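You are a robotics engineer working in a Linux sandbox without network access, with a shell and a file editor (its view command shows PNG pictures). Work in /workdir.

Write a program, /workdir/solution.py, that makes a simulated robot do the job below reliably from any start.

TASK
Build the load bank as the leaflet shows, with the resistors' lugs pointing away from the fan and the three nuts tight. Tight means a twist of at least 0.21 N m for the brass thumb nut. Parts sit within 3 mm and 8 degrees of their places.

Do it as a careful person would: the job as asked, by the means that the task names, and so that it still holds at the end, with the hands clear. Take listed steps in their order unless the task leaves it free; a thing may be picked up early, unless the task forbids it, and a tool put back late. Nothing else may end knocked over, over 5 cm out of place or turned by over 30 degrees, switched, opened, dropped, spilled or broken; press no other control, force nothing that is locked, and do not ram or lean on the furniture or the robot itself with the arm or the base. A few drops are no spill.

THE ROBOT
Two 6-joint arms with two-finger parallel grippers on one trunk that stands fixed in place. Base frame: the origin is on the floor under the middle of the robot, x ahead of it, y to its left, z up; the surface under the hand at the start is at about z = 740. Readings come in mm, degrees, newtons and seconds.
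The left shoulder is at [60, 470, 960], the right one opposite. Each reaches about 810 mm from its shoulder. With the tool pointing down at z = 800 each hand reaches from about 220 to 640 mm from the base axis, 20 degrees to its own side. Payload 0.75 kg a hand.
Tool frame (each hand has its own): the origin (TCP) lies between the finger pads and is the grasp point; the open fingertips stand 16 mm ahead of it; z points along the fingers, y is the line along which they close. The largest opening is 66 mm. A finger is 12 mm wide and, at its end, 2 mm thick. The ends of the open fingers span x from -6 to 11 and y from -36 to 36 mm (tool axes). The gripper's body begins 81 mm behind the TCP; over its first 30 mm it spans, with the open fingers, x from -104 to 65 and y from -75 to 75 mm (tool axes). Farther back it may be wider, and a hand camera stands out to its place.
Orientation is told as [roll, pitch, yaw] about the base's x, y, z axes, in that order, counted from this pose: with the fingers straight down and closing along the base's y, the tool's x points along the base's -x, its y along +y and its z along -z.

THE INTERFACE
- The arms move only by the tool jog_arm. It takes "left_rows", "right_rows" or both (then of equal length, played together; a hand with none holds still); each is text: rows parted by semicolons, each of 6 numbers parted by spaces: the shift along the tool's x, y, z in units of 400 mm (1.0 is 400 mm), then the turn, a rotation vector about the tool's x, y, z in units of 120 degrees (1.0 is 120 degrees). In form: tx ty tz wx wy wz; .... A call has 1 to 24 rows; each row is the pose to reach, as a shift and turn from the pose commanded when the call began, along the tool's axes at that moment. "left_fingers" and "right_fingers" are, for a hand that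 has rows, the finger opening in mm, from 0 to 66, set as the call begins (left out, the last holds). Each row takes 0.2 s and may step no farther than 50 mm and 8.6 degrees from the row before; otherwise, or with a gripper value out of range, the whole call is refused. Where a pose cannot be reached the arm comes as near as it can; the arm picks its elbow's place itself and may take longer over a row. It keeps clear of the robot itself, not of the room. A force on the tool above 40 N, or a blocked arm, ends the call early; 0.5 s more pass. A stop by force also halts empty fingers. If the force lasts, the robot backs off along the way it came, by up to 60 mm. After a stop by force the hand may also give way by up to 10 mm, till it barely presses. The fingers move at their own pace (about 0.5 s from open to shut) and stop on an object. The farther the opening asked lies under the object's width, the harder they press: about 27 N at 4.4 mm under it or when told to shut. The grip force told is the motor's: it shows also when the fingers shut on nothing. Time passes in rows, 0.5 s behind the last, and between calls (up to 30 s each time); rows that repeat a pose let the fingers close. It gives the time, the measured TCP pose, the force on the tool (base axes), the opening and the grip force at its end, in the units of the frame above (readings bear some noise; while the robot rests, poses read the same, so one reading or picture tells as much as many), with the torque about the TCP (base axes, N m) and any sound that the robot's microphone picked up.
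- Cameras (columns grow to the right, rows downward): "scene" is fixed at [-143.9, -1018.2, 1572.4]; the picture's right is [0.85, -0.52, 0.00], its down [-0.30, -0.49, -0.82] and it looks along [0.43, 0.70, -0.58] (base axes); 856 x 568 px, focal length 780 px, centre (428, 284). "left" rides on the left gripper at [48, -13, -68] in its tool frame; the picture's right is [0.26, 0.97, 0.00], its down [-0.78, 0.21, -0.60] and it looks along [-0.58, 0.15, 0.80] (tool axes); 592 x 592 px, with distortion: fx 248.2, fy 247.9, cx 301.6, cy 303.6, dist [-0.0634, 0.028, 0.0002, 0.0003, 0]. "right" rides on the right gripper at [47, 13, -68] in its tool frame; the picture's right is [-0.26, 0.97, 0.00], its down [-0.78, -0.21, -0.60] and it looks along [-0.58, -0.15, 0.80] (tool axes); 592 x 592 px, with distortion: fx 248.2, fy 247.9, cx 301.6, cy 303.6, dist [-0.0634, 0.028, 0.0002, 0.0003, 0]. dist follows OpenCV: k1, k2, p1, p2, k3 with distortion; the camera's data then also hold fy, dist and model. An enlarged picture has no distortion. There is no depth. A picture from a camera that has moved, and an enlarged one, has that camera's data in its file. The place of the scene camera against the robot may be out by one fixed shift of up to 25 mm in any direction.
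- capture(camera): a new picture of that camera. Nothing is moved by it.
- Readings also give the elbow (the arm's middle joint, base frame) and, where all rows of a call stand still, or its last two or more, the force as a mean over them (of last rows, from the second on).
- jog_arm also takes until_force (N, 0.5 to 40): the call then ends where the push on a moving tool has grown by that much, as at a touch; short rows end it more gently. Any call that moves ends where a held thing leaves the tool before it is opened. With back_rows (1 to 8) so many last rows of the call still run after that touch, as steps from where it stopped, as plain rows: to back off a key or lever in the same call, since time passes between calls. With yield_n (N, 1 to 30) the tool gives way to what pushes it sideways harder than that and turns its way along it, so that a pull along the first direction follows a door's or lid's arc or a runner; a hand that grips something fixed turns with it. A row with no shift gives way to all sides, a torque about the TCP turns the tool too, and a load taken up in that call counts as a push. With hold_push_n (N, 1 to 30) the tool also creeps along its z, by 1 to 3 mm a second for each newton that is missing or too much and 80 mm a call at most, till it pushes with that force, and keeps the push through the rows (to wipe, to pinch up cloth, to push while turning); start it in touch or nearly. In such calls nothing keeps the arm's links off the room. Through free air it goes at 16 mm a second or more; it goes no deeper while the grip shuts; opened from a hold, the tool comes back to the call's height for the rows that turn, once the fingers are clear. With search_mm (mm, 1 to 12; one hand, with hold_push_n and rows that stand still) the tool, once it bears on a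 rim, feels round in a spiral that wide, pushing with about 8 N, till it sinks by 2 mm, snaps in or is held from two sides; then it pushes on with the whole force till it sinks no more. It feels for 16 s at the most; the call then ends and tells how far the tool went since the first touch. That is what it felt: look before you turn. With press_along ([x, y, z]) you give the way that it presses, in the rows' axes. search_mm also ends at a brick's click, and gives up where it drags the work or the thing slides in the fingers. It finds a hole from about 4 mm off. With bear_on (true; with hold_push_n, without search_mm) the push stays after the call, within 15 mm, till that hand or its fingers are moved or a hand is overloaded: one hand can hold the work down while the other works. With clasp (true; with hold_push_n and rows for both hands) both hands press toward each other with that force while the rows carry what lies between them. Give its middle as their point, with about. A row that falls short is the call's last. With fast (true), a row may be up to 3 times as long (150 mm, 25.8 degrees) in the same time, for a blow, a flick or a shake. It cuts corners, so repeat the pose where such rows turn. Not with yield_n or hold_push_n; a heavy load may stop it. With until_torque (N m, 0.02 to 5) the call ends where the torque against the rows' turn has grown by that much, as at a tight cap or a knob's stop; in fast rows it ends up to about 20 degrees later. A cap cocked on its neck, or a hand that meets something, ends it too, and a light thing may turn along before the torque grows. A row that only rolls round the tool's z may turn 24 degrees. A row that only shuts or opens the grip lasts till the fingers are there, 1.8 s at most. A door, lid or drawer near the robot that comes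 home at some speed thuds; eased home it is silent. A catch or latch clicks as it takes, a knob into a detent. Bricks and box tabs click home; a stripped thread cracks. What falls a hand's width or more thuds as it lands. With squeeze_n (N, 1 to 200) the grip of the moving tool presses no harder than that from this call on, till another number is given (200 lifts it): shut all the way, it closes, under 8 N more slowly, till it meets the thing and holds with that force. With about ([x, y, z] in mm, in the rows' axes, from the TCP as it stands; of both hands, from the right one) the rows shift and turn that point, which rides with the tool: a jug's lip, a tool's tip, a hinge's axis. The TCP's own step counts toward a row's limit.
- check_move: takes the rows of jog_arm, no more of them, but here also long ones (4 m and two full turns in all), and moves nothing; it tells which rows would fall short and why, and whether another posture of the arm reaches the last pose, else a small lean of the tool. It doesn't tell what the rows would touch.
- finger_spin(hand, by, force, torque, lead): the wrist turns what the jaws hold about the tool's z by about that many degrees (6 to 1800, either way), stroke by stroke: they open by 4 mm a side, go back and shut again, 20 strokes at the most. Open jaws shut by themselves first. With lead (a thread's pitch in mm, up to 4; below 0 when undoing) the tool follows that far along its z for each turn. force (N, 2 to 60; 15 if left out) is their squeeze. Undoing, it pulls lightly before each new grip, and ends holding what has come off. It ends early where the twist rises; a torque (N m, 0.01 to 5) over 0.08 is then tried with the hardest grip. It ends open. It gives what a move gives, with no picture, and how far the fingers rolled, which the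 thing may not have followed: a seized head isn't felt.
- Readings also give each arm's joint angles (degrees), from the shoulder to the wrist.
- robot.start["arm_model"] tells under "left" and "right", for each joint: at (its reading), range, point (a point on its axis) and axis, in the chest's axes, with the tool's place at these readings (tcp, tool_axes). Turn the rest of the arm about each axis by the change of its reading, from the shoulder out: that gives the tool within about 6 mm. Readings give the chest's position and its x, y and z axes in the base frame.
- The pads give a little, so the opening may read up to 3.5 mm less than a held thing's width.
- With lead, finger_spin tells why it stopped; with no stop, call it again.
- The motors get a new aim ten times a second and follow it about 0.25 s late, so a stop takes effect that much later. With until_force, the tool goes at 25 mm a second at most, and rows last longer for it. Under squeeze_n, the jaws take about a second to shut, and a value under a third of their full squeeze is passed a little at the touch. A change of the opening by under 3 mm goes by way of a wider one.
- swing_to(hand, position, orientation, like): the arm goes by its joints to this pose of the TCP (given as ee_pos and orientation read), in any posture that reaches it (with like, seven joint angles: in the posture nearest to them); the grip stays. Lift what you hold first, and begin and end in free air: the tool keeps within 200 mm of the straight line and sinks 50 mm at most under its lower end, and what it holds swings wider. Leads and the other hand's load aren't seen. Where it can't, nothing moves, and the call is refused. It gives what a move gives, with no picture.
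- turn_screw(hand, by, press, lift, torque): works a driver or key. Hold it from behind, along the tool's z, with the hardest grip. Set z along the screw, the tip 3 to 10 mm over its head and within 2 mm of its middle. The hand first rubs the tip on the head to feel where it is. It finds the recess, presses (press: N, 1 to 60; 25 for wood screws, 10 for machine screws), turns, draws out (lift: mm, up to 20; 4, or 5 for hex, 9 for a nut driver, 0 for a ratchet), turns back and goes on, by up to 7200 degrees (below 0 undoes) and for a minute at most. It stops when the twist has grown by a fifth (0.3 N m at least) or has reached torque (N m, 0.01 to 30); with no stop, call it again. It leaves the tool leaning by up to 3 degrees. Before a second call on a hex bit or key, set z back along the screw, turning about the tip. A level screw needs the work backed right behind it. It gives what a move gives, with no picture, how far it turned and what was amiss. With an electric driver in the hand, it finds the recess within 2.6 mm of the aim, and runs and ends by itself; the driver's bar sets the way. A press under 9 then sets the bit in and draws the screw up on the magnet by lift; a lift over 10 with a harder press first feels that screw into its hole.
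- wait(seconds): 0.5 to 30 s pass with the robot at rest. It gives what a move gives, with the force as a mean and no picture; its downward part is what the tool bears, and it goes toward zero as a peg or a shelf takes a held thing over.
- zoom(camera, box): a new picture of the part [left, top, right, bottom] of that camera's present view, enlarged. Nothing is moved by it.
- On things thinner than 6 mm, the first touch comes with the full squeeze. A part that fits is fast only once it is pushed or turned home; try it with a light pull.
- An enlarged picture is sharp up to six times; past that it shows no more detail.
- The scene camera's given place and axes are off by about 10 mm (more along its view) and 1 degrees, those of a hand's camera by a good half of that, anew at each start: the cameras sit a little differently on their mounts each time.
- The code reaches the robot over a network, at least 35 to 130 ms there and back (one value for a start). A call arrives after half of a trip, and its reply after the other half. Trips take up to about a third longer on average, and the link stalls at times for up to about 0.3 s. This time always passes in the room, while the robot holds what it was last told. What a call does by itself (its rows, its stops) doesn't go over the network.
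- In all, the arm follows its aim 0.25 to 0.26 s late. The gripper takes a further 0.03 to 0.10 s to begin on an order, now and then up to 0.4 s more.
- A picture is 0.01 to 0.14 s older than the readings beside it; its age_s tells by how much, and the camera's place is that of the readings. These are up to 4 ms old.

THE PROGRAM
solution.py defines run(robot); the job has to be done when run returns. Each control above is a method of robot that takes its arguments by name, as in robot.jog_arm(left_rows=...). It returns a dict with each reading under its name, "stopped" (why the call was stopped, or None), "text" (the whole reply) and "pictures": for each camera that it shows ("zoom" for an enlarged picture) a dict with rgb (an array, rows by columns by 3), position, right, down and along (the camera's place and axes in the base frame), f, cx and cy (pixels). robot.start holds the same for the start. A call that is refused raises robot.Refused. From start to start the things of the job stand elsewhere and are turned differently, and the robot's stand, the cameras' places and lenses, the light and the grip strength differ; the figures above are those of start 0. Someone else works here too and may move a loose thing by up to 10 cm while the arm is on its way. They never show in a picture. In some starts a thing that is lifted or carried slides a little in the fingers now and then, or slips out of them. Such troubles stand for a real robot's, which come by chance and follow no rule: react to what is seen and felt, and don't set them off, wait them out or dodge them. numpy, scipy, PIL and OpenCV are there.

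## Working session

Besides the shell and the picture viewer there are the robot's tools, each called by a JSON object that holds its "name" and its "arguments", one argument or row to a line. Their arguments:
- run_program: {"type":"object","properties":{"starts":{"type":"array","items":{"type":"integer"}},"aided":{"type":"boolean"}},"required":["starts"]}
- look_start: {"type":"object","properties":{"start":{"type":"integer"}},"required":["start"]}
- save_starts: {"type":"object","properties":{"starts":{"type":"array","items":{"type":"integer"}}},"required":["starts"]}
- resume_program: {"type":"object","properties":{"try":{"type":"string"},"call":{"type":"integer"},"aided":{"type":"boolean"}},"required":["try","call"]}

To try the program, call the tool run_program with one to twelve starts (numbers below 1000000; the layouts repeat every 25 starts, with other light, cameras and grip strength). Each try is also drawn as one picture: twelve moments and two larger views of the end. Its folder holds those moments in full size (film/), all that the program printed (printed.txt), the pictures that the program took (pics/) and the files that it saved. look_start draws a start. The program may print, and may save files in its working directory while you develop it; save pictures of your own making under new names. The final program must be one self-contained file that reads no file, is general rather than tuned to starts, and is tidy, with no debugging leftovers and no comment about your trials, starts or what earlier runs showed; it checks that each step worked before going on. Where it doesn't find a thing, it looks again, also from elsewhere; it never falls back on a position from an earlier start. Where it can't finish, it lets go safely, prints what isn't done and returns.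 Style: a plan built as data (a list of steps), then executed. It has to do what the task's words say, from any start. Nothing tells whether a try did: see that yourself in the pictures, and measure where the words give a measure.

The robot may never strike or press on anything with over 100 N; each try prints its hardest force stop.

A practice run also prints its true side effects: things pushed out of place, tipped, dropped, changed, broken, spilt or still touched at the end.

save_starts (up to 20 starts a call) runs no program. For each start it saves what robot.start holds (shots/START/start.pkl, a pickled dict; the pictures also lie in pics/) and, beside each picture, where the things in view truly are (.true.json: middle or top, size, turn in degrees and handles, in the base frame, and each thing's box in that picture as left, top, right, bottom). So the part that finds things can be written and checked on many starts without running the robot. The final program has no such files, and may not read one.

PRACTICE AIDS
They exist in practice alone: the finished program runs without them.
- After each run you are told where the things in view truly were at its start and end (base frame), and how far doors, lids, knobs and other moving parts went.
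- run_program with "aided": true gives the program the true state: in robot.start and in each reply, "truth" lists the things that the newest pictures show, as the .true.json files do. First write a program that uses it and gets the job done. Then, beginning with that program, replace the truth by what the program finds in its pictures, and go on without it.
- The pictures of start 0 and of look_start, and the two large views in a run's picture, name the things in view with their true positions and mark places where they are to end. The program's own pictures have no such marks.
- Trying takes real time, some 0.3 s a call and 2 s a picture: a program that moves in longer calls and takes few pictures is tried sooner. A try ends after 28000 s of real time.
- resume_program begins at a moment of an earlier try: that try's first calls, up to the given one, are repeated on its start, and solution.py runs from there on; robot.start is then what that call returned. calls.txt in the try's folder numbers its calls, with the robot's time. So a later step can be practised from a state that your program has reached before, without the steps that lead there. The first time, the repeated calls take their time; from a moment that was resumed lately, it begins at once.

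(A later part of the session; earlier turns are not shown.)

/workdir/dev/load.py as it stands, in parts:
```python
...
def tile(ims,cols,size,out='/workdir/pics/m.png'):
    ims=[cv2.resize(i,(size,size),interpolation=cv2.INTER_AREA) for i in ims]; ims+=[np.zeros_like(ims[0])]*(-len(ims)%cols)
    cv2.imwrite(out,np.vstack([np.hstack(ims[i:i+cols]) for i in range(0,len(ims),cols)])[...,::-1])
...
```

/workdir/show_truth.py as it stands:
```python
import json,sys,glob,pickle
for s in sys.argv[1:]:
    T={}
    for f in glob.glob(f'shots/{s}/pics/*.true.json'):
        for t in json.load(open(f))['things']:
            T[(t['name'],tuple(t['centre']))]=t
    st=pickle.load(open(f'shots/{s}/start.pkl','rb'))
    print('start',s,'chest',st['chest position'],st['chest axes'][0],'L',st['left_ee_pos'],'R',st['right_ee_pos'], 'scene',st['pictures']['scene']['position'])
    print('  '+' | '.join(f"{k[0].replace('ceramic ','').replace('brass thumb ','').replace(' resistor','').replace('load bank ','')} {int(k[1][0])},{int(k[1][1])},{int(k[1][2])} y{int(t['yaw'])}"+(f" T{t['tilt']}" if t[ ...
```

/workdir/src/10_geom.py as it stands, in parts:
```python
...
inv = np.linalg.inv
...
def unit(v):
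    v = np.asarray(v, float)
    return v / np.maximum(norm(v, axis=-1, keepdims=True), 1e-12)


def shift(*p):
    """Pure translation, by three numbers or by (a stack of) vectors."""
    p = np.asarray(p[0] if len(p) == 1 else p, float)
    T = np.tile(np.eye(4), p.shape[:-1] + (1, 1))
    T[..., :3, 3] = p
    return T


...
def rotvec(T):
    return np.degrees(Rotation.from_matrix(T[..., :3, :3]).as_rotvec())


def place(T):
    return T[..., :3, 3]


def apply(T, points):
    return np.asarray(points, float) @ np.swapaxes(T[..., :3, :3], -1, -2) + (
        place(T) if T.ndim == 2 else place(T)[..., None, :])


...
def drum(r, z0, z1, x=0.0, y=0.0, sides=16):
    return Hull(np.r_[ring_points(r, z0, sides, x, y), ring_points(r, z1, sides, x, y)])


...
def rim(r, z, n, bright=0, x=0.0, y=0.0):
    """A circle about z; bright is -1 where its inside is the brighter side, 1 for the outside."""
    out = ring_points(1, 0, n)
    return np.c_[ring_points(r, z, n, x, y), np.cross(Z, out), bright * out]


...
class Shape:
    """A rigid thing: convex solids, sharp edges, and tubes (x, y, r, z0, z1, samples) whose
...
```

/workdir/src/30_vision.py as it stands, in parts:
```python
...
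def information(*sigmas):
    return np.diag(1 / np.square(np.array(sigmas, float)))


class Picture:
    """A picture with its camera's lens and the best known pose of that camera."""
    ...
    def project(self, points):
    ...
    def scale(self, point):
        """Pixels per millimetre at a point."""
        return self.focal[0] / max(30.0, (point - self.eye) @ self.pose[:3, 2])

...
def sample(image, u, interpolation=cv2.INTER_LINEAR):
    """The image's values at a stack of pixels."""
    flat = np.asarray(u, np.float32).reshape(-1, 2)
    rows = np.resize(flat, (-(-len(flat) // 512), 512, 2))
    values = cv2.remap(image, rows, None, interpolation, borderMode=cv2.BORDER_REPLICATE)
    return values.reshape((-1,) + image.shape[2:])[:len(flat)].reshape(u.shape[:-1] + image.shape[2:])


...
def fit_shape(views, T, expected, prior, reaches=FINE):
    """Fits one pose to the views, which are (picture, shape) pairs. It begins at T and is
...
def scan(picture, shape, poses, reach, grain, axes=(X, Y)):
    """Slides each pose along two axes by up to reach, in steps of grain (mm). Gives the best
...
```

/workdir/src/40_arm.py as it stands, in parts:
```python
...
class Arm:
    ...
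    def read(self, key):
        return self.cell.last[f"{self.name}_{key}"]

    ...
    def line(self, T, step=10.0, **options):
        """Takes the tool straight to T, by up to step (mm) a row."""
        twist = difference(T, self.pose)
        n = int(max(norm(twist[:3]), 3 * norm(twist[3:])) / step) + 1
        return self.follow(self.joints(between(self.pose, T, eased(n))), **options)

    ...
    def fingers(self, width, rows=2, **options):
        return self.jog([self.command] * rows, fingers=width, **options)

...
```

```bash
cd /workdir; cat src/40_arm.py
```

```text
# ======================================================================================
# The arms. Their joints are soft and stick, and their readings are some millimetres and
# degrees off; both are learnt as the work goes on.
# ======================================================================================

SHOULDER = {"left": np.array([60.0, 470, 960]), "right": np.array([60.0, -470, 960])}
UPPER_ARM, FOREARM, HAND = np.array([60.0, 0, 300]), 300.0, 199.7
JOINT_LOW = np.array([-170, -98, 22, -130, 9, -170])
JOINT_HIGH = np.array([170, 68, 160, 130, 122, 170])
EASY = np.array([10, 8, 22, 10, 16, 25])


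def links(name, q):
    """The frames of the six joints and of the tool, in the robot's base frame."""
    q = np.moveaxis(np.asarray(q, float), -1, 0)
    steps = [shift(SHOULDER[name]) @ turn(Z, q[0]), turn(Y, q[1]),
             shift(UPPER_ARM) @ turn(Y, q[2] - 90), shift(FOREARM * X) @ turn(X, q[3]),
             turn(Y, q[4]), turn(X, q[5]), shift(HAND * X) @ turn(Y, 90)]
    return list(itertools.accumulate(steps, np.matmul))


def jacobian(name, q):
    """The tool's twist for one degree of each joint."""
    *frames, tool = links(name, q)
    axes = np.stack([F[..., :3, k] for F, k in zip(frames, (2, 1, 1, 0, 1, 0))], -1)
    levers = np.stack([place(tool) - place(F) for F in frames], -1)
    return np.concatenate([np.radians(np.cross(axes, levers, axis=-2)), axes], -2)


def joint_angles(name, T):
    """Inverse kinematics, with the elbow up. Past its reach the arm is told as straight."""
    wrist = place(T) - HAND * T[..., :3, 2] - SHOULDER[name]
    span, upper = norm(wrist, axis=-1), norm(UPPER_ARM)
    crank = np.degrees(np.arctan2(UPPER_ARM[0], UPPER_ARM[2]))
    raised = np.clip((upper ** 2 + span ** 2 - FOREARM ** 2) / (2 * upper * span), -1, 1)
    bent = np.clip((span ** 2 - upper ** 2 - FOREARM ** 2) / (2 * upper * FOREARM), -1, 1)
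    waist = heading(wrist)
    shoulder = angle_between(wrist, Z) - np.degrees(np.arccos(raised)) - crank
    elbow = np.degrees(np.arccos(bent)) + crank
    w, p = np.radians(waist), np.radians(shoulder + elbow - 90)
    across = np.stack([-np.sin(w), np.cos(w), 0 * w], -1)
    along = np.stack([np.cos(w) * np.cos(p), np.sin(w) * np.cos(p), -np.sin(p)], -1)
    x, y, z = (T[..., :3, k] for k in range(3))
    wrist = [np.arctan2(dot(across, z), dot(np.cross(across, along), z)),
             np.arccos(np.clip(dot(along, z), -1, 1)), np.arctan2(dot(along, y), -dot(along, x))]
    return np.stack([waist, shoulder, elbow, *np.degrees(wrist)], -1)


def strain(q):
    """How awkward a posture is: nought well inside the joints' ranges, infinite outside."""
    room = np.minimum(q - JOINT_LOW, JOINT_HIGH - q)
    return np.where(room.min(-1) < 0, np.inf, (np.maximum(1 - room / EASY, 0) ** 2).sum(-1)
                    + np.square(q[..., 3] / 110))


def camera_pose(data):
    u, _, v = np.linalg.svd(np.c_[data["right"], data["down"], data["along"]])
    T = shift(data["position"])
    T[:3, :3] = u @ v
    return T


class Deviation:
    """Kalman filter for the true tool pose in the kit frame, against the pose that is read.
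    Its state: a twist of the kit's frame, six joint offsets, four sags, a twist of the tool,
    and a rest that drifts as the arm moves."""

    PRIOR = np.r_[[30, 30, 4, 0.2, 0.2, 4], [1.5, 2, 2, 2, 2, 2.5], [0.7] * 4,
                  [0.7, 0.7, 0.7, 0.3, 0.3, 0.3], [0.8, 0.8, 0.8, 0.2, 0.2, 0.2]]

    def __init__(self, name, frame):
        self.name, self.frame, self.q = name, frame, np.zeros(6)
        self.state, self.covariance = np.zeros(len(self.PRIOR)), np.diag(self.PRIOR ** 2)

    def basis(self, q):
        """The tool's twist (robot axes) for a unit of each state."""
        J, tool = jacobian(self.name, q), links(self.name, q)[-1]
        sags = J[..., 1:5] * J[..., 2:3, 1:5] / (8, 5, 3, 3)
        return np.concatenate([carried(place(tool) - place(self.frame)), J, sags, both(tool),
                               np.broadcast_to(np.eye(6), J.shape)], -1)

    def true(self, reading):
        twist = self.basis(joint_angles(self.name, reading)) @ self.state
        return inv(self.frame) @ nudge(reading, twist)

    def joints(self, T):
        """The joint readings at which the tool truly is at T."""
        goal = self.frame @ T
        q = joint_angles(self.name, goal)
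        for _ in range(3):
            q = joint_angles(self.name, nudge(goal, -self.basis(q) @ self.state))
        return q

    def drift(self, q):
        kept = np.exp(-norm((q - self.q) * (1, 1, 1, 0.5, 0.5, 0.2)) / 40)
        scale = np.r_[np.ones(len(self.state) - 6), np.full(6, kept)]
        self.state, self.q = self.state * scale, q
        self.covariance = (self.covariance * np.outer(scale, scale)
                           + np.diag((1 - scale ** 2) * self.PRIOR ** 2))

    def effect(self):
        """How the kit seems to shift in the hand's camera for a unit of each state."""
        lever = place(self.frame) - place(links(self.name, self.q)[-1])
        return -both(self.frame).T @ carried(lever) @ self.basis(self.q)

    def update(self, fit):
        H = self.effect()
        self.covariance = inv(inv(self.covariance) + H.T @ fit.info @ H)
        pull = fit.info @ difference(fit.pose, np.eye(4)) + fit.pull
        self.state = self.state + self.covariance @ H.T @ pull
        self.frame, self.state[:6] = nudge(self.frame, -self.state[:6]), 0


class Arm:
    """One arm with its hand and camera. Poses given to it and by it are true tool poses in the
    kit frame; `command` and `reading` alone are in the robot's own terms."""

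    STILL = np.array([0.02, 0.03, 0.03, 0.06, 0.06, 0.1])
    SCATTER = np.array([0.1, 0.15, 0.17, 0.13, 0.15, 0.15])

    def __init__(self, cell, name):
        self.cell, self.name = cell, name
        self.side = 1 if name == "left" else -1
        self.camera_y = -14 * self.side
        self.deviation = Deviation(name, np.eye(4))
        self.command = self.reading
        self.mount = inv(self.reading) @ camera_pose(cell.last["pictures"][name])
        self.lens = Picture(cell.last["pictures"][name], self.mount)
        self.way = np.zeros(6)
        self.held = self.in_hand = None

    # ---- readings

    def read(self, key):
        return self.cell.last[f"{self.name}_{key}"]

    @property
    def reading(self):
        T = shift(self.read("ee_pos"))
        T[:3, :3] = Rotation.from_euler("xyz", self.read("orientation"), degrees=True).as_matrix()
        return T @ DOWN

    @property
    def q(self):
        return joint_angles(self.name, self.reading)

    @property
    def width(self):
        return self.read("width")

    @property
    def pose(self):
        return self.deviation.true(self.reading)

    def joints(self, T):
        return self.deviation.joints(T)

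    # ---- motion

    def friction(self, q):
        """Middle and half width of the band by which each joint's command leads its reading."""
        lever = np.abs(jacobian(self.name, q)[2])
        return (np.array([0, -0.14 * lever[1], -0.06 * lever[2], 0, -0.03 * lever[4], 0]),
                np.array([0.15, 0.45 + 0.065 * lever[1], 0.48, 0.25, 0.3, 0.2]))

    def jog(self, commands, fingers=None, **options):
        """Plays command poses, one a row. Gives why it was stopped, or None."""
        rows = []
        for T in commands:
            before = rows[-1] if rows else self.command
            step = difference(T, before)
            n = int(max(norm(step[:3]) / 48, norm(step[3:]) / 8.3)) + 1
            rows += list(between(before, T, np.arange(1, n + 1) / n))
        if fingers is not None:
            options[f"{self.name}_fingers"] = float(np.clip(fingers, 0, OPEN))
        size = -(-len(rows) // -(-len(rows) // 24))
        for i in range(0, len(rows), size):
            part = inv(self.command) @ np.array(rows[i:i + size])
            numbers = np.c_[place(part) / 400, rotvec(part) / 120]
            text = "; ".join(" ".join(f"{x:.6f}" for x in row) for row in numbers)
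            reply = self.cell.call("jog_arm", **{f"{self.name}_rows": text}, **options)
            self.deviation.drift(self.q)
            if reply["stopped"]:
                self.command = self.reading
                return reply["stopped"]
            self.command = rows[i:i + size][-1]
        return None

    def follow(self, path, **options):
        """Takes the joints along a path, leading each by its friction."""
        commands, before = [], self.q
        for q in path:
            self.way = np.clip(self.way + (q - before) / self.STILL / 2, -1, 1)
            middle, half = self.friction(q)
            commands.append(links(self.name, q + middle + half * self.way)[-1])
            before = q
        stop = self.jog(commands, **options)
        self.cell.note("follow", self, goal=path[-1], way=self.way.copy(), stop=stop)
        return stop

    def lengths(self, path):
        """How long each stretch of a joint path is, with turns counted like millimetres."""
        steps = np.diff(path, axis=0)
        twists = np.einsum("nij,nj->ni", jacobian(self.name, path[:-1] + steps / 2), steps)
        return np.max([norm(twists[:, :3], axis=1), 4.2 * norm(twists[:, 3:], axis=1),
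                       6 * np.abs(steps[:, :3]).max(1)], 0) + 1e-6

    def spaced(self, corners, step, ease=False):
        """Points along a joint path, about a step (mm) apart."""
        gone = np.r_[0, np.cumsum(self.lengths(corners))]
        n = int(gone[-1] / step) + 1
        marks = gone[-1] * (eased(n) if ease else np.linspace(0, 1, n + 1))
        return np.stack([np.interp(marks, gone, joint) for joint in corners.T], 1)

    def sweep(self, q, **options):
        """Goes to the joint angles on the straight way between them."""
        return self.follow(self.spaced(np.array([self.q, q]), 32, ease=True), **options)

    def line(self, T, step=10.0, **options):
        """Takes the tool straight to T, by up to step (mm) a row."""
        twist = difference(T, self.pose)
        n = int(max(norm(twist[:3]), 3 * norm(twist[3:])) / step) + 1
        return self.follow(self.joints(between(self.pose, T, eased(n))), **options)

    def settle(self, T, slack, point=GRIP, tries=6):
        """Trims the tool onto T until a point that it carries is within the slack (a twist, in
        kit axes). Each trim is left to the joints that are likely to do it best."""
        extra = np.zeros(6)
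        for attempt in range(tries + 1):
            q, pose = self.q, self.pose
            scale = carried(pose[:3, :3] @ point) / np.array(slack)[:, None]
            error = scale @ difference(T, pose)
            if np.abs(error).max() < 1 or attempt == tries:
                break
            J = scale @ both(self.deviation.frame).T @ jacobian(self.name, q)
            options = []
            for used in itertools.product((0, 1), repeat=6):
                A = J * used
                step = np.linalg.solve(A.T @ A + 1e-3 * np.eye(6), A.T @ error)
                options.append((norm(error - A @ step) ** 2 + norm(A * self.SCATTER) ** 2 + 9 * (sum(used) == 0),
                                tuple(step)))
            step = np.array(min(options)[1])
            self.trim(step, extra)
            stuck = (self.q - q) * np.sign(step) < 0.3 * np.abs(step)
            extra = np.where(stuck, extra + 0.07, 0)
        return np.abs(error).max()

    def trim(self, step, extra=0.0, rows=3, **options):
        """Moves some joints by a little, while the others rest in the middle of their band."""
        q = self.q
        middle, half = self.friction(q)
        self.way = np.sign(step)
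        aims = q + middle + self.way * (half + extra) + np.outer(np.arange(1, rows + 1) / rows, step)
        stop = self.jog(links(self.name, aims)[-1], **options)
        self.cell.note("trim", self, before=q, step=step, extra=extra, stop=stop)
        return stop

    def set_command(self, q):
        """Swings to the joint angles, which makes the commanded pose known again."""
        T = links(self.name, q)[-1]
        angles = Rotation.from_matrix((T @ DOWN)[:3, :3]).as_euler("xyz", degrees=True)
        self.cell.call("swing_to", hand=self.name, position=place(T).tolist(), orientation=angles.tolist())
        self.command, self.way = T, np.zeros(6)

    def fingers(self, width, rows=2, **options):
        return self.jog([self.command] * rows, fingers=width, **options)

    # ---- pictures

    def picture(self, box=None):
        if box is None:
            data = self.cell.call("capture", camera=self.name)["pictures"][self.name]
        else:
            data = self.cell.call("zoom", camera=self.name, box=[int(b) for b in box])["pictures"]["zoom"]
        self.cell.note("picture", self, data=data)
        return self.aimed(Picture(data, self.mount))

    def close_up(self, points, margin):
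        """An enlarged picture that holds the points and a margin (mm), or None if it cannot."""
        self.lens.pose = self.pose @ self.mount
        u = self.lens.project(points)
        rim = margin * self.lens.scale(points.mean(0))
        low, high = np.maximum(u.min(0) - rim, 0), np.minimum(u.max(0) + rim, self.lens.size - 1)
        if (high - low).min() < 12:
            return None
        half = np.clip((high - low).max() / 2, 45, self.lens.size.min() / 2 - 1)
        middle = np.clip((low + high) / 2, half, self.lens.size - 1 - half)
        return self.picture(np.r_[middle - half, middle + half])

    def aimed(self, picture):
        """Gives the newest picture its camera's pose, and the fingers that block its view."""
        picture.pose = self.pose @ self.mount
        picture.blockers = [(fingers(self.width), self.pose, 1.5)] + picture.blockers[1:]
        return picture

    def register(self, picture, rough=False):
        """Learns from the kit in the picture where the tool truly is. Tells whether it could."""
        self.deviation.drift(self.q)
        H = self.deviation.effect()
        prior = inv(H @ self.deviation.covariance @ H.T)
        home = np.eye(4)
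        trials = [(home, ROUGH[-1:]), (home, ROUGH[-4:])]
        if rough:
            trials += [(shift(x, y, 0) @ turn(Z, yaw), ROUGH) for yaw in (0, -4, 4)
                       for y in (0, -25, 25, -50, 50) for x in (0, -25, 25)]
        fit = Fit(home)
        for start, reaches in trials:
            if fit.quality < 0.82:
                other = fit_shape([(picture, KIT)], start, home, prior, reaches + FINE)
                fit = max(fit, other, key=lambda f: f.quality)
        if fit.quality < 0.7 or fit.count < 30:
            return False
        self.deviation.update(fit)
        self.aimed(picture)
        return True

    def calibrate_camera(self):
        """Finds where the camera sits against the fingers, from their outlines."""
        views = []
        for width in (18, 42, OPEN):
            self.fingers(width)
            picture = self.picture((130, 160, 470, 500))
            picture.pose, picture.blockers = self.mount, []
            views.append((picture, fingers(self.width)))
        best = Fit(np.eye(4))
        for picture, shape in views[::-1]:
            ahead = [shift(self.mount[:3, 2] * d) for d in np.arange(-12, 12.1, 1.5)]
            for _, T in scan(picture, shape, ahead, 15, 0.7, self.mount[:3, :2].T)[:2]:
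                fit = fit_shape(views, T, np.eye(4), information(6, 6, 6, 0.7, 0.7, 0.7))
                best = max(best, fit, key=lambda f: f.quality)
        if best.quality > 0.5:
            self.mount = inv(best.pose) @ self.mount
        return best.quality


def eased(n):
    """Fractions of a way that begins and ends gently, in about n steps."""
    steps = np.minimum(np.minimum(np.arange(1, n + 3), np.arange(n + 2, 0, -1)), 2.5) if n > 1 else np.ones(1)
    return np.cumsum(steps) / steps.sum()
```

```bash
cd /workdir; cat src/50_plan.py src/60_steps.py src/70_cell.py
```

```text
# ======================================================================================
# Planning: which hand takes a part how, and whether it has to be set down on the way.
# ======================================================================================

def gap(shape, T, other, U):
    """Distance between two shapes in their poses, as far as it is under 30 mm."""
    least = 30.0
    for a, b, M in ((shape, other, inv(T) @ U), (other, shape, inv(U) @ T)):
        points = apply(M, b.points)
        points = points[np.all((points > a.low - least) & (points < a.high + least), 1)]
        if len(points):
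            least = min(least, a.distance(points).min())
    return least


class Space:
    """What stands in the way of an arm, leaving out some things."""

    def __init__(self, things, without=()):
        self.solids = [(BASE, UPRIGHT), (PEGS, UPRIGHT)] + [
            (thing.shape, thing.pose) for thing in things if thing not in without]

    def around(self, shape, T, skip=0):
        middle = apply(T, shape.middle)
        return min([gap(shape, T, other, U) for other, U in self.solids[skip:]
                    if norm(apply(U, other.middle) - middle) < shape.radius + other.radius + 30] + [30])

    def room(self, arm, T, width, q):
        """Clearance of the hand and forearm; the fingertips may come nearer to the ground."""
        hand = hand_shape(round(width), arm.camera_y)
        forearm = inv(arm.deviation.frame) @ links(arm.name, q)[3]
        ground = ROOM.distance(np.r_[apply(T, hand.corners), apply(forearm, FOREARM_SHAPE.corners)])
        return min(self.around(hand, T), self.around(FOREARM_SHAPE, forearm), 2 + 4 * ground.min())


def lean_of(T):
    return angle_between(T[..., :3, 2], -Z)


class Station:
    """A pose in which a part is taken or left, and how high the hand goes straight up from it."""

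    def __init__(self, pose, rise=45.0, cost=0.0, margin=16, seat=False):
        self.pose, self.rise, self.cost, self.margin, self.seat = pose, rise, cost, margin, seat


class Leg:
    """One carry: an arm takes a thing with one of its kind's grasps and brings it to a station."""

    def __init__(self, arm, thing, grasp, station, opening, cost):
        self.arm, self.thing, self.station, self.opening, self.cost = arm, thing, station, opening, cost
        self.grasp, self.width = thing.kind.grasps[grasp], thing.kind.widths[grasp]


class Planner:
    """Finds the cheapest chain of carries that brings a thing to one of the goal stations."""

    CARRY = 2.5

    def __init__(self, arms, things, thing, without=()):
        self.arms, self.thing, self.kind = list(arms), thing, thing.kind
        self.space = Space(things, [thing, *without])

    def estimate(self, stations):
        """Costs by station, arm and grasp, as far as reach and posture tell them, and a key
        for each station and grasp that is the same where the hand's way is the same."""
        poses, rises = np.array([s.pose for s in stations]), np.array([s.rise for s in stations])
        down = -np.einsum("si,gi->sg", poses[:, 2, :3], self.kind.grasps[:, :3, 2])
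        skew = np.abs(np.einsum("si,gi->sg", poses[:, 2, :3], self.kind.grasps[:, :3, 1]))
        s, g = np.nonzero((down > np.cos(np.radians(68))) & (skew < 0.2) & self.kind.usable)
        tools = poses[s] @ self.kind.grasps[g]
        marks = np.c_[place(tools), 50 * tools[:, :3, 0], 50 * tools[:, :3, 2], rises[s], self.kind.widths[g]]
        _, some, key = np.unique((marks + 0.13).round() @ np.sqrt(np.arange(2, 13) ** 2 + 1),
                                 return_index=True, return_inverse=True)
        keys = np.full(down.shape, -1)
        keys[s, g] = key
        common = (np.square(lean_of(tools) / 55) + 4 * skew[s, g] + self.kind.costs[g] / 2
                  + np.array([station.cost for station in stations])[s])
        ends = tools[some], shift(np.outer(rises[s][some], Z)) @ tools[some]
        costs = np.full((len(stations), len(self.arms), len(self.kind.grasps)), np.inf, np.float32)
        for a, arm in enumerate(self.arms):
            low, high = (strain(joint_angles(arm.name, arm.deviation.frame @ T)) for T in ends)
            costs[s, a, g] = common + np.maximum(low, high)[key]
        return costs, keys

    def surcharge(self, station, arm, g):
        """What a closer look adds to the estimate (infinite where the hand has no room), and
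        how far the fingers may open there."""
        heights = np.linspace(0, station.rise, int(station.rise / 16) + 2)
        tools = shift(np.outer(heights, Z)) @ station.pose @ self.kind.grasps[g]
        qs = arm.joints(tools)
        best = np.inf, OPEN
        for margin in sorted({station.margin, 8}, reverse=True):
            opening, room = min(OPEN, self.kind.widths[g] + margin), 30 * np.isfinite(strain(qs)).all()
            for T, q in zip(tools, qs):
                room = min(room, self.space.room(arm, T, opening, q)) if room > 2 else room
            if room > 2 and best[0] > 0.4:
                cost = 0.4 * (margin < station.margin) + 1.2 * step_up(-room, -10, -2) ** 2
                best = min(best, (cost, opening))
        return best

    def solve(self, goals, stops=(), limit=np.inf):
        """The first leg of the best chain that costs less than the limit, or None."""
        stations = [Station(self.thing.pose), *goals, *stops]
        (costs, keys), openings = self.estimate(stations), {}
        for _ in range(2500):
            total, chain = self.best_chain(costs, 1 + len(goals))
            if total >= limit:
                break
            fresh = [(s, a, g) for s, a, g in chain if (keys[s, g], a) not in openings]
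            if not fresh:
                (_, a, g), (s, _, _) = chain[:2]
                return Leg(self.arms[a], self.thing, g, stations[s], openings[keys[0, g], a], total)
            for s, a, g in fresh:
                if (keys[s, g], a) not in openings:
                    extra, openings[keys[s, g], a] = self.surcharge(stations[s], self.arms[a], g)
                    costs[:, a][keys == keys[s, g]] += extra
                    if np.isinf(extra):
                        break
        return None

    def best_chain(self, costs, first):
        """Cost and nodes (station, arm, grasp) of the best chain with up to two stops."""
        flat = costs.reshape(len(costs), -1)
        goals, stops = flat[1:first], flat[first:]
        to_go = [goals.min(0)]
        at_stop = []
        for _ in range(2 if len(stops) else 0):
            at_stop.append((stops + to_go[-1]).min(1) + self.CARRY)
            to_go.append((stops + at_stop[-1][:, None]).min(0))
        totals = flat[0] + np.array(to_go)
        level, hold = np.unravel_index(np.argmin(totals), totals.shape)
        total, nodes = totals[level, hold], [(0, hold)]
        for k in reversed(range(level)):
            stop = np.argmin(stops[:, hold] + at_stop[k])
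            nodes.append((first + stop, hold))
            hold = np.argmin(stops[stop] + to_go[k])
            nodes.append((first + stop, hold))
        nodes.append((1 + np.argmin(goals[:, hold]), hold))
        return total, [(s, *divmod(hold, costs.shape[2])) for s, hold in nodes]

    def free_spots(self, count):
        """Open places on the board, well apart, the roomiest and most central first."""
        grid = plan_grid((-150, 101), (-340, 341), 0, 15).reshape(-1, 3)
        solid = np.concatenate([apply(T, shape.points) for shape, T in self.space.solids])
        need = self.kind.shape.radius * (self.kind.name == "tie bar") + 30
        distance = np.array([(norm(solid[:, :2] - p[:2], axis=1) - 0.2 * solid[:, 2]).min() for p in grid])
        middle = place(inv(self.arms[0].deviation.frame) @ shift(360, 0, 750))
        worth = np.minimum(distance - min(need, 50), 25) - norm(grid - middle, axis=1) / 12
        spots = []
        for k in np.argsort(-worth):
            if distance[k] > 24 and all(norm(grid[k] - p) > 75 for p in spots):
                spots.append(grid[k])
        return spots[:count]

    def stops(self, rests, count):
        """Stations at which the thing can be set down to be taken anew."""
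        found = []
        for spot, rest, yaw in itertools.product(self.free_spots(count), rests, range(0, 360, 30)):
            pose = shift(spot) @ turn(Z, yaw) @ rest
            corners = apply(pose, self.kind.shape.corners)
            room = self.space.around(self.kind.shape, pose)
            if room > 10 and corners[:, 0].min() > BOARD_X[0] - 15:
                found.append(Station(pose, cost=0.3 * (1 - room / 30) + (lean_of(rest) % 180 > 1)))
        return found

    def plan(self, goals):
        direct = self.solve(goals)
        if direct is not None and direct.cost < self.CARRY + 1:
            return direct
        limit = np.inf if direct is None else direct.cost
        level = [rest for rest in self.kind.rests
                 if min(angle_between(rest[2, :3], T[2, :3]) for T in (self.thing.pose, goals[0].pose)) < 30]
        return (self.solve(goals, self.stops(level, 5), limit) or direct
                or self.solve(goals, self.stops(self.kind.rests, 8)))


# ======================================================================================
# The job, as the leaflet shows it.
# ======================================================================================

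class Step:
    """A part, its seat, the turns about the upright that suit it there, and the height at
    which its underside meets the rod or pocket that leads it in."""

    def __init__(self, title, kind, seat, yaws, entry, drops=(0,), tighten=False):
        self.title, self.kind, self.seat, self.yaws = title, KINDS[kind], seat, yaws
        self.entry, self.drops, self.tighten = entry, drops, tighten
        self.floor = apply(seat, self.kind.shape.corners)[:, 2].min()

    def seats(self):
        return [nudge(self.seat, (0, 0, 0, 0, 0, yaw)) for yaw in self.yaws]

    def goals(self):
        return [Station(shift(drop * Z) @ seat, self.entry - self.floor - drop + 14, drop / 40, 8, seat=True)
                for seat in self.seats() for drop in self.drops]


def on_rod(y, z, pose=UPRIGHT):
    return shift(ROD_X, y, z) @ pose


TUBE_FOOT = PLATE + FLANGE
TUBE_TOP = TUBE_FOOT + TUBE_HEIGHT
BAR_FOOT = TUBE_TOP + FLANGE
RODS = dict(zip(("left", "middle", "right"), ROD_Y))
STEPS = (
    [Step("fan in its pocket", "fan", shift(POCKET_X, 0, PLATE), (0, 180), POCKET_TOP + 10)]
    + [Step(f"lower bush on the {rod} rod", "bush", on_rod(y, PLATE), AROUND, ROD_TOP, (0, 14, 28, 42))
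       for rod, y in RODS.items()]
    + [Step(f"{colour} resistor on the {rod} rod", f"{colour} resistor", on_rod(y, TUBE_FOOT, turn(Z, 180)), (0,), ROD_TOP)
       for colour, (rod, y) in zip(("green", "brown", "black"), RODS.items())]
    + [Step(f"upper bush on the {rod} rod", "bush", on_rod(y, BAR_FOOT, turn(X, 180)), AROUND, ROD_TOP)
       for rod, y in RODS.items()]
    + [Step("tie bar over the rods", "tie bar", on_rod(0, BAR_FOOT), (0, 180), ROD_TOP)]
    + [Step(f"nut tight on the {rod} rod", "nut", on_rod(y, BAR_FOOT + BAR_HEIGHT), AROUND, ROD_TOP, tighten=True)
       for rod, y in RODS.items()])


# ======================================================================================
# Getting about.
# ======================================================================================

def aim(arm, point, lean=0.0, yaw=0.0):
    """A tool pose at a point of the robot's frame, leaning away from the arm's shoulder."""
    away = heading(np.asarray(point) - SHOULDER[arm.name])
    return shift(point) @ turn(Z, away) @ turn(Y, -lean) @ turn(Z, yaw) @ DOWN


class Cell:
    """The robot, its two arms and what is known about the things on the bench."""

    def __init__(self, robot):
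        self.robot, self.last, self.things = robot, dict(robot.start), []
        self.arms = [Arm(self, name) for name in ("right", "left")]
        self.active = None

    def call(self, control, **arguments):
        reply = getattr(self.robot, control)(**arguments)
        self.last.update(reply)
        return reply

    def note(self, kind, arm, **details):
        pass

    @staticmethod
    def rest_posture(arm):
        return joint_angles(arm.name, aim(arm, (270, 440 * arm.side, 1070)))

    def wake(self):
        """Calibrates each hand's camera and finds the kit with it."""
        for arm in self.arms:
            arm.set_command(self.rest_posture(arm))
        for arm in self.arms:
            s = arm.side
            for point, lean, yaw in (((330, 250 * s, 990), -10, 40 * s), ((380, 330 * s, 1000), -15, 0)):
                arm.sweep(joint_angles(arm.name, aim(arm, point, lean, yaw)))
                if arm.calibrate_camera() > 0.7:
                    break
            for point, lean, yaw in (((400, 130 * s, 1060), -8, -20 * s), ((400, 60 * s, 1040), 0, 30 * s),
                                     ((430, 260 * s, 1080), 0, -50 * s)):
                arm.sweep(joint_angles(arm.name, aim(arm, point, lean, yaw)))
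                arm.deviation = Deviation(arm.name, np.eye(4))
                picture = arm.picture()
                frame = find_kit(picture)
                if frame is not None:
                    arm.deviation = Deviation(arm.name, frame)
                    if arm.register(arm.aimed(picture), rough=True):
                        arm.register(picture)
                        break
            else:
                raise Stuck(f"the {arm.name} hand cannot find the kit")
            self.active = arm
            self.park(arm)

    def lowest(self, arm, T):
        """Height of the lowest point of the hand and of what it holds."""
        points = hand_shape(round(arm.width), arm.camera_y).corners
        if arm.held is not None:
            points = np.r_[points, apply(arm.in_hand, arm.held.shape.corners)]
        return apply(T, points)[:, 2].min()

    def raised(self, arm, T, level):
        """Joints at which the hand is over T and clears a level; drawn in if the reach needs it."""
        T = shift(max(0, level - self.lowest(arm, T)) * Z) @ T
        inward = unit((apply(inv(arm.deviation.frame), SHOULDER[arm.name]) - place(T)) * (1, 1, 0))
        qs = arm.joints(shift(np.outer(np.arange(0, 200, 6), inward)) @ T)
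        return qs[np.argmax(qs[:, 2] > min(JOINT_LOW[2] + 4, arm.joints(T)[2] + 30))]

    def route(self, arm, q, level):
        """Joint waypoints: up to the level, across, and down to q."""
        ends = arm.pose, arm.deviation.true(links(arm.name, q)[-1])
        ramps = []
        for T, end in zip(ends, (arm.q, q)):
            low = self.lowest(arm, T)
            heights = np.linspace(low, level, int((level - low) / 25) + 2)[1:] if level > low + 3 else []
            ramps.append([end] + [self.raised(arm, T, z) for z in heights])
        return np.array(ramps[0] + ramps[1][::-1])

    def route_room(self, arm, path, width):
        """The least clearance on a path, leaving out what its ends have to put up with."""
        space, rooms = Space(self.things, [arm.held]), []
        for q, T in zip(path, arm.deviation.true(links(arm.name, path)[-1])):
            room = space.room(arm, T, width, q)
            if arm.held is not None:
                room = min(room, space.around(arm.held.shape, T @ arm.in_hand))
            rooms.append(room)
        gone = np.r_[0, np.cumsum(arm.lengths(path))]
        ends = np.minimum(rooms[0] + 0.1 * gone, rooms[-1] + 0.1 * (gone[-1] - gone))
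        return np.min(np.where(np.array(rooms) < ends - 1, rooms, 30))

    def travel(self, arm, q, width=None):
        """Brings an arm to the joint angles, high enough to pass over everything."""
        if self.active not in (None, arm):
            self.park(self.active)
        self.active = arm
        far = arm.lengths(np.array([arm.q, q]))[0] > 90
        best = -np.inf, None
        for level in (0, 60)[2 * far:] + (112, 165, 205, 250):
            corners = self.route(arm, q, level)
            room = self.route_room(arm, arm.spaced(corners, 16), max(width or 0, arm.width))
            best = max(best, (room, corners), key=lambda option: option[0])
            if room > 14:
                break
        self.note("travel", arm, room=best[0], level=level)
        speed = 26 if arm.held is not None else 36
        return arm.follow(arm.spaced(best[1], speed, ease=True), fingers=width)

    def park(self, arm):
        self.travel(arm, self.rest_posture(arm))
        self.active = None


class Stuck(Exception):
    """The job cannot go on."""
```

```bash
cd /workdir; for f in load logs truthmap e6 a21 replay a19; do echo "#### $f"; cat dev/$f.py; done; python3 show_truth.py 1; ls shots
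```

```text
#### load
import glob,pickle,sys,time
for f in sorted(glob.glob('/workdir/src/*.py')): exec(compile(open(f).read(),f,'exec'))
np.set_printoptions(precision=2,suppress=True,linewidth=200)
def draw(pic,items,label=''):
    im=cv2.resize(pic.rgb,None,fx=2,fy=2,interpolation=cv2.INTER_CUBIC)
    for k,(shape,T) in enumerate(items):
        for u in pic.edges(shape,T)[1]: cv2.circle(im,(int((u[0]*2+.5)*16),int((u[1]*2+.5)*16)),36,[(255,0,0),(0,0,255),(255,0,255)][k%3],-1,cv2.LINE_AA,4)
    cv2.putText(im,label,(8,40),0,1.3,(255,255,0),3)
    return im
def tile(ims,cols,size,out='/workdir/pics/m.png'):
    ims=[cv2.resize(i,(size,size),interpolation=cv2.INTER_AREA) for i in ims]; ims+=[np.zeros_like(ims[0])]*(-len(ims)%cols)
    cv2.imwrite(out,np.vstack([np.hstack(ims[i:i+cols]) for i in range(0,len(ims),cols)])[...,::-1])
def given(d):
    U,_,V=np.linalg.svd(np.c_[d['right'],d['down'],d['along']]); T=shift(d['position']); T[:3,:3]=U@V; return T
#### logs

import pickle,time,traceback
np.set_printoptions(precision=2,suppress=True,linewidth=200)
LOG=[]; TAG=['']
def _note(s,kind,arm,**k):
    d=arm.deviation
    LOG.append(dict(kind=kind,tag=TAG[0],h=arm.name,t=s.last['clock'],reading=arm.reading,command=arm.command,mount=arm.mount,w=arm.width,F=arm.read('force'),M=arm.read('wrist_torque'),pose=arm.pose,dev=(d.frame,d.state,d.covariance) if kind=='picture' else None,truth=s.last.get('truth') if kind=='picture' else None,**k))
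Cell.note=_note
def logged(f):
    def g(robot):
        try: f(robot)
        except Exception: print(traceback.format_exc()[-900:])
        finally: pickle.dump(LOG,open('log.pkl','wb'))
    return g
#### truthmap

def things_from(truth):
    B=np.array([t for t in truth if 'bank base' in t['name']][0]['centre'])-(0,0,70); out=[]
    for t in truth:
        k=[k for k in KINDS if k in t['name']]
        if not k: continue
        k=KINDS[k[0]]; tilt=t.get('tilt') or 0; mid=np.array([0,0,k.shape.middle[2]]); yaw=t['yaw']-90
        R=turn(X,180) if tilt>150 else turn(Y,-tilt) if tilt>5 else turn(Z,yaw)
        T=shift(np.array(t['centre'])-B)@R@shift(-mid); low=apply(T,k.shape.corners)[:,2].min()
        if tilt<5: T=shift(0,0,min((0,-8,12,10,20,120,126),key=lambda z:abs(z-low))-low)@T
        out.append(Thing(k,T))
    return B,out
#### e6

@logged
def run(robot):
    c=Cell(robot); B,c.things=things_from(robot.start['truth']); c.wake()
    def view(arm,p,lean,yaw,dist,rad,tag):
        TAG[0]=tag; K=arm.deviation.frame
        T=inv(K)@aim(arm,apply(K,p),lean,0); T=nudge(T,[0,0,0,0,0,yaw]); T=shift(-T[:3,2]*dist+[0,0,lean*.5])@T; q=arm.joints(T)
        if not np.isfinite(strain(q)) or Space(c.things).room(arm,T,66,q)<6: print('skip',tag,lean,yaw,q); return
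        c.travel(arm,q,66); ok=arm.register(arm.picture()); arm.close_up(np.array([p]),rad); LOG[-1]['at']=p
    R,L=c.arms
    def near(kind,p): return min([t for t in c.things if t.kind.name==kind],key=lambda t:norm(t.middle[:2]-p))
    for kind,arm,p,rad in(('nut',R,(-143,-83),24),('brown resistor',R,(43,-313),60),('bush',R,(-125,-300),26),('bush',L,(-133,388),26)):
        t=near(kind,np.array(p))
        for lean,yaw in((0,0),(45,0),(40,50),(40,-50)):
            view(arm,t.middle,lean,yaw,(100 if 'res' in kind else 45) if lean<9 else 80 if 'res' in kind else 45,rad,kind)
    for lean,yaw in((20,0),(35,-30),(45,30)):
        view(R,np.array([42,0,16.]),lean,yaw,170,50,'pocket')
    for lean,yaw in((0,0),(45,0)):
        view(R,np.array([-25,-65,132.]),lean,yaw,45,14,'rod')
    TAG[0]='settle'; K=R.deviation.frame; rng=np.random.default_rng(0); T0=inv(K)@aim(R,apply(K,(-25,-30,200)),25)
    for k in range(20):
        T=shift(rng.uniform(-20,20,3))@T0; R.line(shift(0,0,15)@T); R.line(T); n=len(LOG); e=R.settle(T,(.4,.4,1.5,1.5,1.5,1.5),tries=10); print('%d:%.1f'%(len(LOG)-n,e),end=' ')
    c.park(R)
#### a21
exec(open('/workdir/dev/load.py').read())
L=pickle.load(open('/workdir/runs/009_start1/log.pkl','rb'))
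es=[e for e in L if 'at' in e]; print([e['tag'] for e in es])
tile([es[k]['data']['rgb'] for k in(1,4,5,7,10,12,14,16)],4,480)
#### replay
exec(open('/workdir/dev/load.py').read())
class Mock:
    def __init__(s,run):
        s.L=pickle.load(open(f'/workdir/runs/{run}/log.pkl','rb')); s.frame=np.eye(4); s.last={'pictures':{}}; s.arms={}
        for h in('left','right'):
            e=[e for e in s.L if e['h']==h and e['kind']=='picture'][0]; s.set(e); s.last['pictures'][h]=e['data']; s.arms[h]=Arm(s,h)
    def set(s,e):
        h=e['h']; T=e['reading']; s.last[h+'_ee_pos']=place(T); s.last[h+'_orientation']=Rotation.from_matrix((T@DOWN)[:3,:3]).as_euler('xyz',degrees=True); s.last[h+'_width']=e['w']
        if h in s.arms: a=s.arms[h]; a.mount=e['mount']; a.deviation.drift(a.q); return a
    def note(s,*a,**k): pass
def truth_of(st):
    import json; T={}
    for f in glob.glob(f'/workdir/shots/{st}/pics/*.true.json'):
        for t in json.load(open(f))['things']: T[(t['name'],tuple(t['centre']))]=t
    return list(T.values())
#### a19
exec(open('/workdir/dev/replay.py').read()); exec(open('/workdir/dev/truthmap.py').read())
c=Mock('008_start0')
for st in map(int,sys.argv[1:]):
    B,things=things_from(truth_of(st)); print('start',st,B,len(things))
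    for a in c.arms.values(): a.deviation=Deviation(a.name,shift(B))
    for step in STEPS:
        out=''; t=time.time()
        cand=[x for x in things if x.kind is step.kind and x.step is None and (step.kind.name!='bush' or (x.pose[2,2]>0)==(step.seat[2,2]>0))]
        for n in range(4):
            legs=[l for l in(Planner(c.arms.values(),things,x).plan(step.goals()) for x in cand) if l]
            if not legs: out+=' NONE'; break
            l=min(legs,key=lambda l:l.cost); cand=[l.thing]; T=l.station.pose@l.grasp
            out+=' | %s c%.1f lean%.0f/%.0f az%.0f o%.0f %s'%(l.arm.name[0],l.cost,lean_of(l.thing.pose@l.grasp),lean_of(T),heading(-T[:3,0]),l.opening,'drop%.0f'%(l.station.pose-step.seat)[2,3] if l.station.seat else place(l.station.pose)[:2].round())
            l.thing.pose=l.station.pose
            if l.station.seat: l.thing.pose=step.seat; l.thing.step=step; break
        print(' ',step.title[:22].ljust(22),'%4.1fs'%(time.time()-t),out)
start 1 chest [-0.2, -0.1, 960.1] [1.0, -0.0004, 0.0] L [365.9, 203.2, 1039.9] R [325.0, -139.8, 1059.5] scene [ 151.4  386.4 1603.8]
  black 495,71,793 y-50 | nut 300,-266,747 y-29 | nut 377,-173,755 y-168 | nut 472,-261,755 y-101 | brown 563,-403,793 y140 | bush 302,-48,748 y-77 | bush 387,298,756 y150 | bush 395,-390,758 y180 T180 | bush 395,-330,758 y180 T180 | bush 395,-270,758 y180 T180 | bush 402,65,756 y110 | cooling fan 619,-67,778 y-93 | green 467,264,793 y-54 | base 520,-90,818 y-90 | kit board 495,-90,750 y-90 | red tie bar 595,160,763 y-90
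0
1
10
11
12
2
25
26
3
4
5
50
6
7
8
9
```

```bash
cd /workdir; cat > dev/a22.py <<'E'
exec(open('/workdir/dev/load.py').read()); exec(open('/workdir/dev/truthmap.py').read())
L=pickle.load(open('/workdir/runs/009_start1/log.pkl','rb'))
es=[e for e in L if 'at' in e]
def pic(e):
    p=Picture(e['data'],e['pose']@e['mount']); p.blockers=[(fingers(e['w']),e['pose'],1.5)]; return p
if __name__=='__main__' and len(sys.argv)>1:
    ks=[int(a) for a in sys.argv[1:]]
    for k in ks: print(k,es[k]['tag'],es[k]['at'],pic(es[k]).eye,pic(es[k]).scale(es[k]['at']))
    tile([es[k]['data']['rgb'] for k in ks],min(3,len(ks)),640 if len(ks)>2 else 900)
E
python3 dev/a22.py 3 4 5
```

```text
3 brown resistor [  47.18 -308.02   45.  ] [ -24.34 -307.07  208.09] 4.805431821044587
4 brown resistor [  47.18 -308.02   45.  ] [ -32.99 -408.18  134.27] 4.760005621482835
5 brown resistor [  47.18 -308.02   45.  ] [ -36.78 -207.31  143.38] 4.748483900791325
```

View /workdir/pics/m.png

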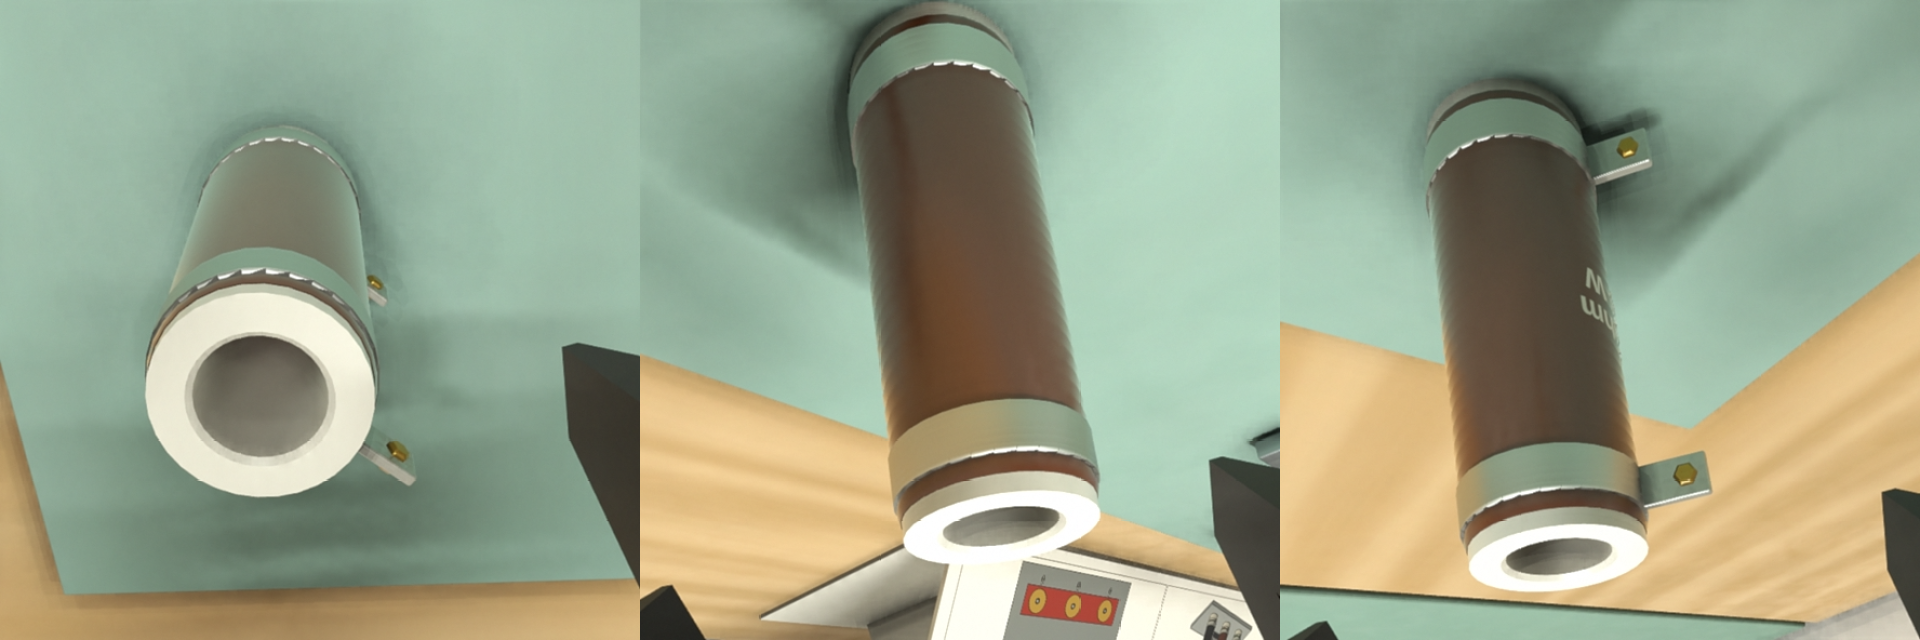

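```bash
cd /workdir; cat > dev/a23.py <<'E'
import sys; sys.argv=sys.argv[:1]
exec(open('/workdir/dev/a22.py').read())
def flat(p,T,u,v,o,xs,ys,s=14):
    a,b=np.meshgrid(np.arange(*xs,1/s),np.arange(*ys,1/s)[::-1]); P=o+a[...,None]*u+b[...,None]*v
    im=sample(p.rgb,p.project(apply(T,P.reshape(-1,3))).reshape(a.shape+(2,)),cv2.INTER_CUBIC).copy()
    for x in range(int(np.ceil(xs[0])),int(xs[1])+1):
        X_=int((x-xs[0])*s); cv2.line(im,(X_,0),(X_,14 if x%5==0 else 6),(255,0,0),1)
        if x%5==0: cv2.putText(im,str(x),(X_-8,28),0,.45,(255,0,0),1)
    for y in range(int(np.ceil(ys[0])),int(ys[1])+1):
        Y_=int((ys[1]-y)*s); cv2.line(im,(0,Y_),(14 if y%5==0 else 6,Y_),(255,0,0),1)
        if y%5==0: cv2.putText(im,str(y),(16,Y_+4),0,.45,(255,0,0),1)
    return im
S=Shape([drum(15,0,90,sides=24)],[rim(15,90,60,-1),rim(15,0,40)],[(0,0,15.8,16,74,12)])
Ts={}
for k in (3,4,5):
    p=pic(es[k]); T=shift(es[k]['at']*(1,1,0))
    sc,T=scan(p,S,[T],12,.5)[0]
    f=fit_shape([(p,S)],T,T,information(3,3,1,.3,.3,.01)); Ts[k]=f.pose; print(k,sc,f.quality,place(f.pose),rotvec(f.pose))
    # radial profile on top
    rs=np.arange(7,17.1,.25); t=np.arange(0,360,5); P=np.stack([np.outer(rs,np.cos(np.radians(t))),np.outer(rs,np.sin(np.radians(t))),np.full((len(rs),len(t)),90.)],-1)
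    print(' '.join('%.2f:%d'%(r,v) for r,v in zip(rs,np.median(sample(p.lab,p.project(apply(f.pose,P.reshape(-1,3))))[:,0].reshape(len(rs),-1),1))))
pickle.dump(Ts,open('/tmp/Ts.pkl','wb'))
ims=[]
for k in (4,5):
    p=pic(es[k]); e=apply(inv(Ts[k]),p.eye); d=unit(e*(1,1,0))
    ims.append(flat(p,Ts[k],np.cross(Z,d),Z,d*15.5,(-12,12),(-5,95),10))
    ims.append(flat(p,Ts[k],np.cross(Z,d),Z,d*0,(-20,20),(-5,95),10))
p=pic(es[5])
for yaw in (-130+0,):
    for yw in (50,): pass
# lug direction: triangulate screw by top view
p=pic(es[3]); im=flat(p,Ts[3],X,Y,Z*84,(-35,35),(-35,35),1000/70)
ims.append(im[:1000,:1000])
cv2.imwrite('pics/m.png',np.hstack([i[:1000] for i in ims])[...,::-1])
E
python3 dev/a23.py
```

```text
3 0.3926936080344544 0.6105568783375825 [  34.48 -315.56   10.8 ] [ 0.38 -1.13  0.  ]
7.00:47 7.25:47 7.50:47 7.75:47 8.00:48 8.25:49 8.50:51 8.75:52 9.00:64 9.25:80 9.50:81 9.75:82 10.00:90 10.25:92 10.50:92 10.75:92 11.00:92 11.25:92 11.50:92 11.75:92 12.00:92 12.25:92 12.50:92 12.75:92 13.00:92 13.25:92 13.50:92 13.75:92 14.00:92 14.25:92 14.50:92 14.75:92 15.00:89 15.25:75 15.50:67 15.75:54 16.00:53 16.25:50 16.50:49 16.75:50 17.00:51
4 0.5164015159759375 0.6533833126794724 [  38.13 -317.08    2.35] [ 0.86 -0.2  -0.  ]
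7.00:57 7.25:57 7.50:57 7.75:59 8.00:63 8.25:64 8.50:69 8.75:77 9.00:93 9.25:95 9.50:95 9.75:96 10.00:98 10.25:99 10.50:99 10.75:99 11.00:99 11.25:99 11.50:99 11.75:99 12.00:99 12.25:99 12.50:99 12.75:99 13.00:99 13.25:99 13.50:99 13.75:99 14.00:99 14.25:99 14.50:99 14.75:99 15.00:99 15.25:98 15.50:94 15.75:85 16.00:82 16.25:80 16.50:80 16.75:78 17.00:79
5 0.34472578463729503 0.6081110336099353 [  36.3  -317.69    0.66] [-0.54 -0.06  0.  ]
7.00:52 7.25:53 7.50:54 7.75:55 8.00:58 8.25:62 8.50:64 8.75:73 9.00:89 9.25:92 9.50:91 9.75:93 10.00:98 10.25:99 10.50:99 10.75:99 11.00:99 11.25:99 11.50:99 11.75:99 12.00:99 12.25:99 12.50:99 12.75:99 13.00:99 13.25:99 13.50:99 13.75:99 14.00:99 14.25:99 14.50:99 14.75:99 15.00:96 15.25:85 15.50:81 15.75:80 16.00:79 16.25:79 16.50:79 16.75:79 17.00:80
```

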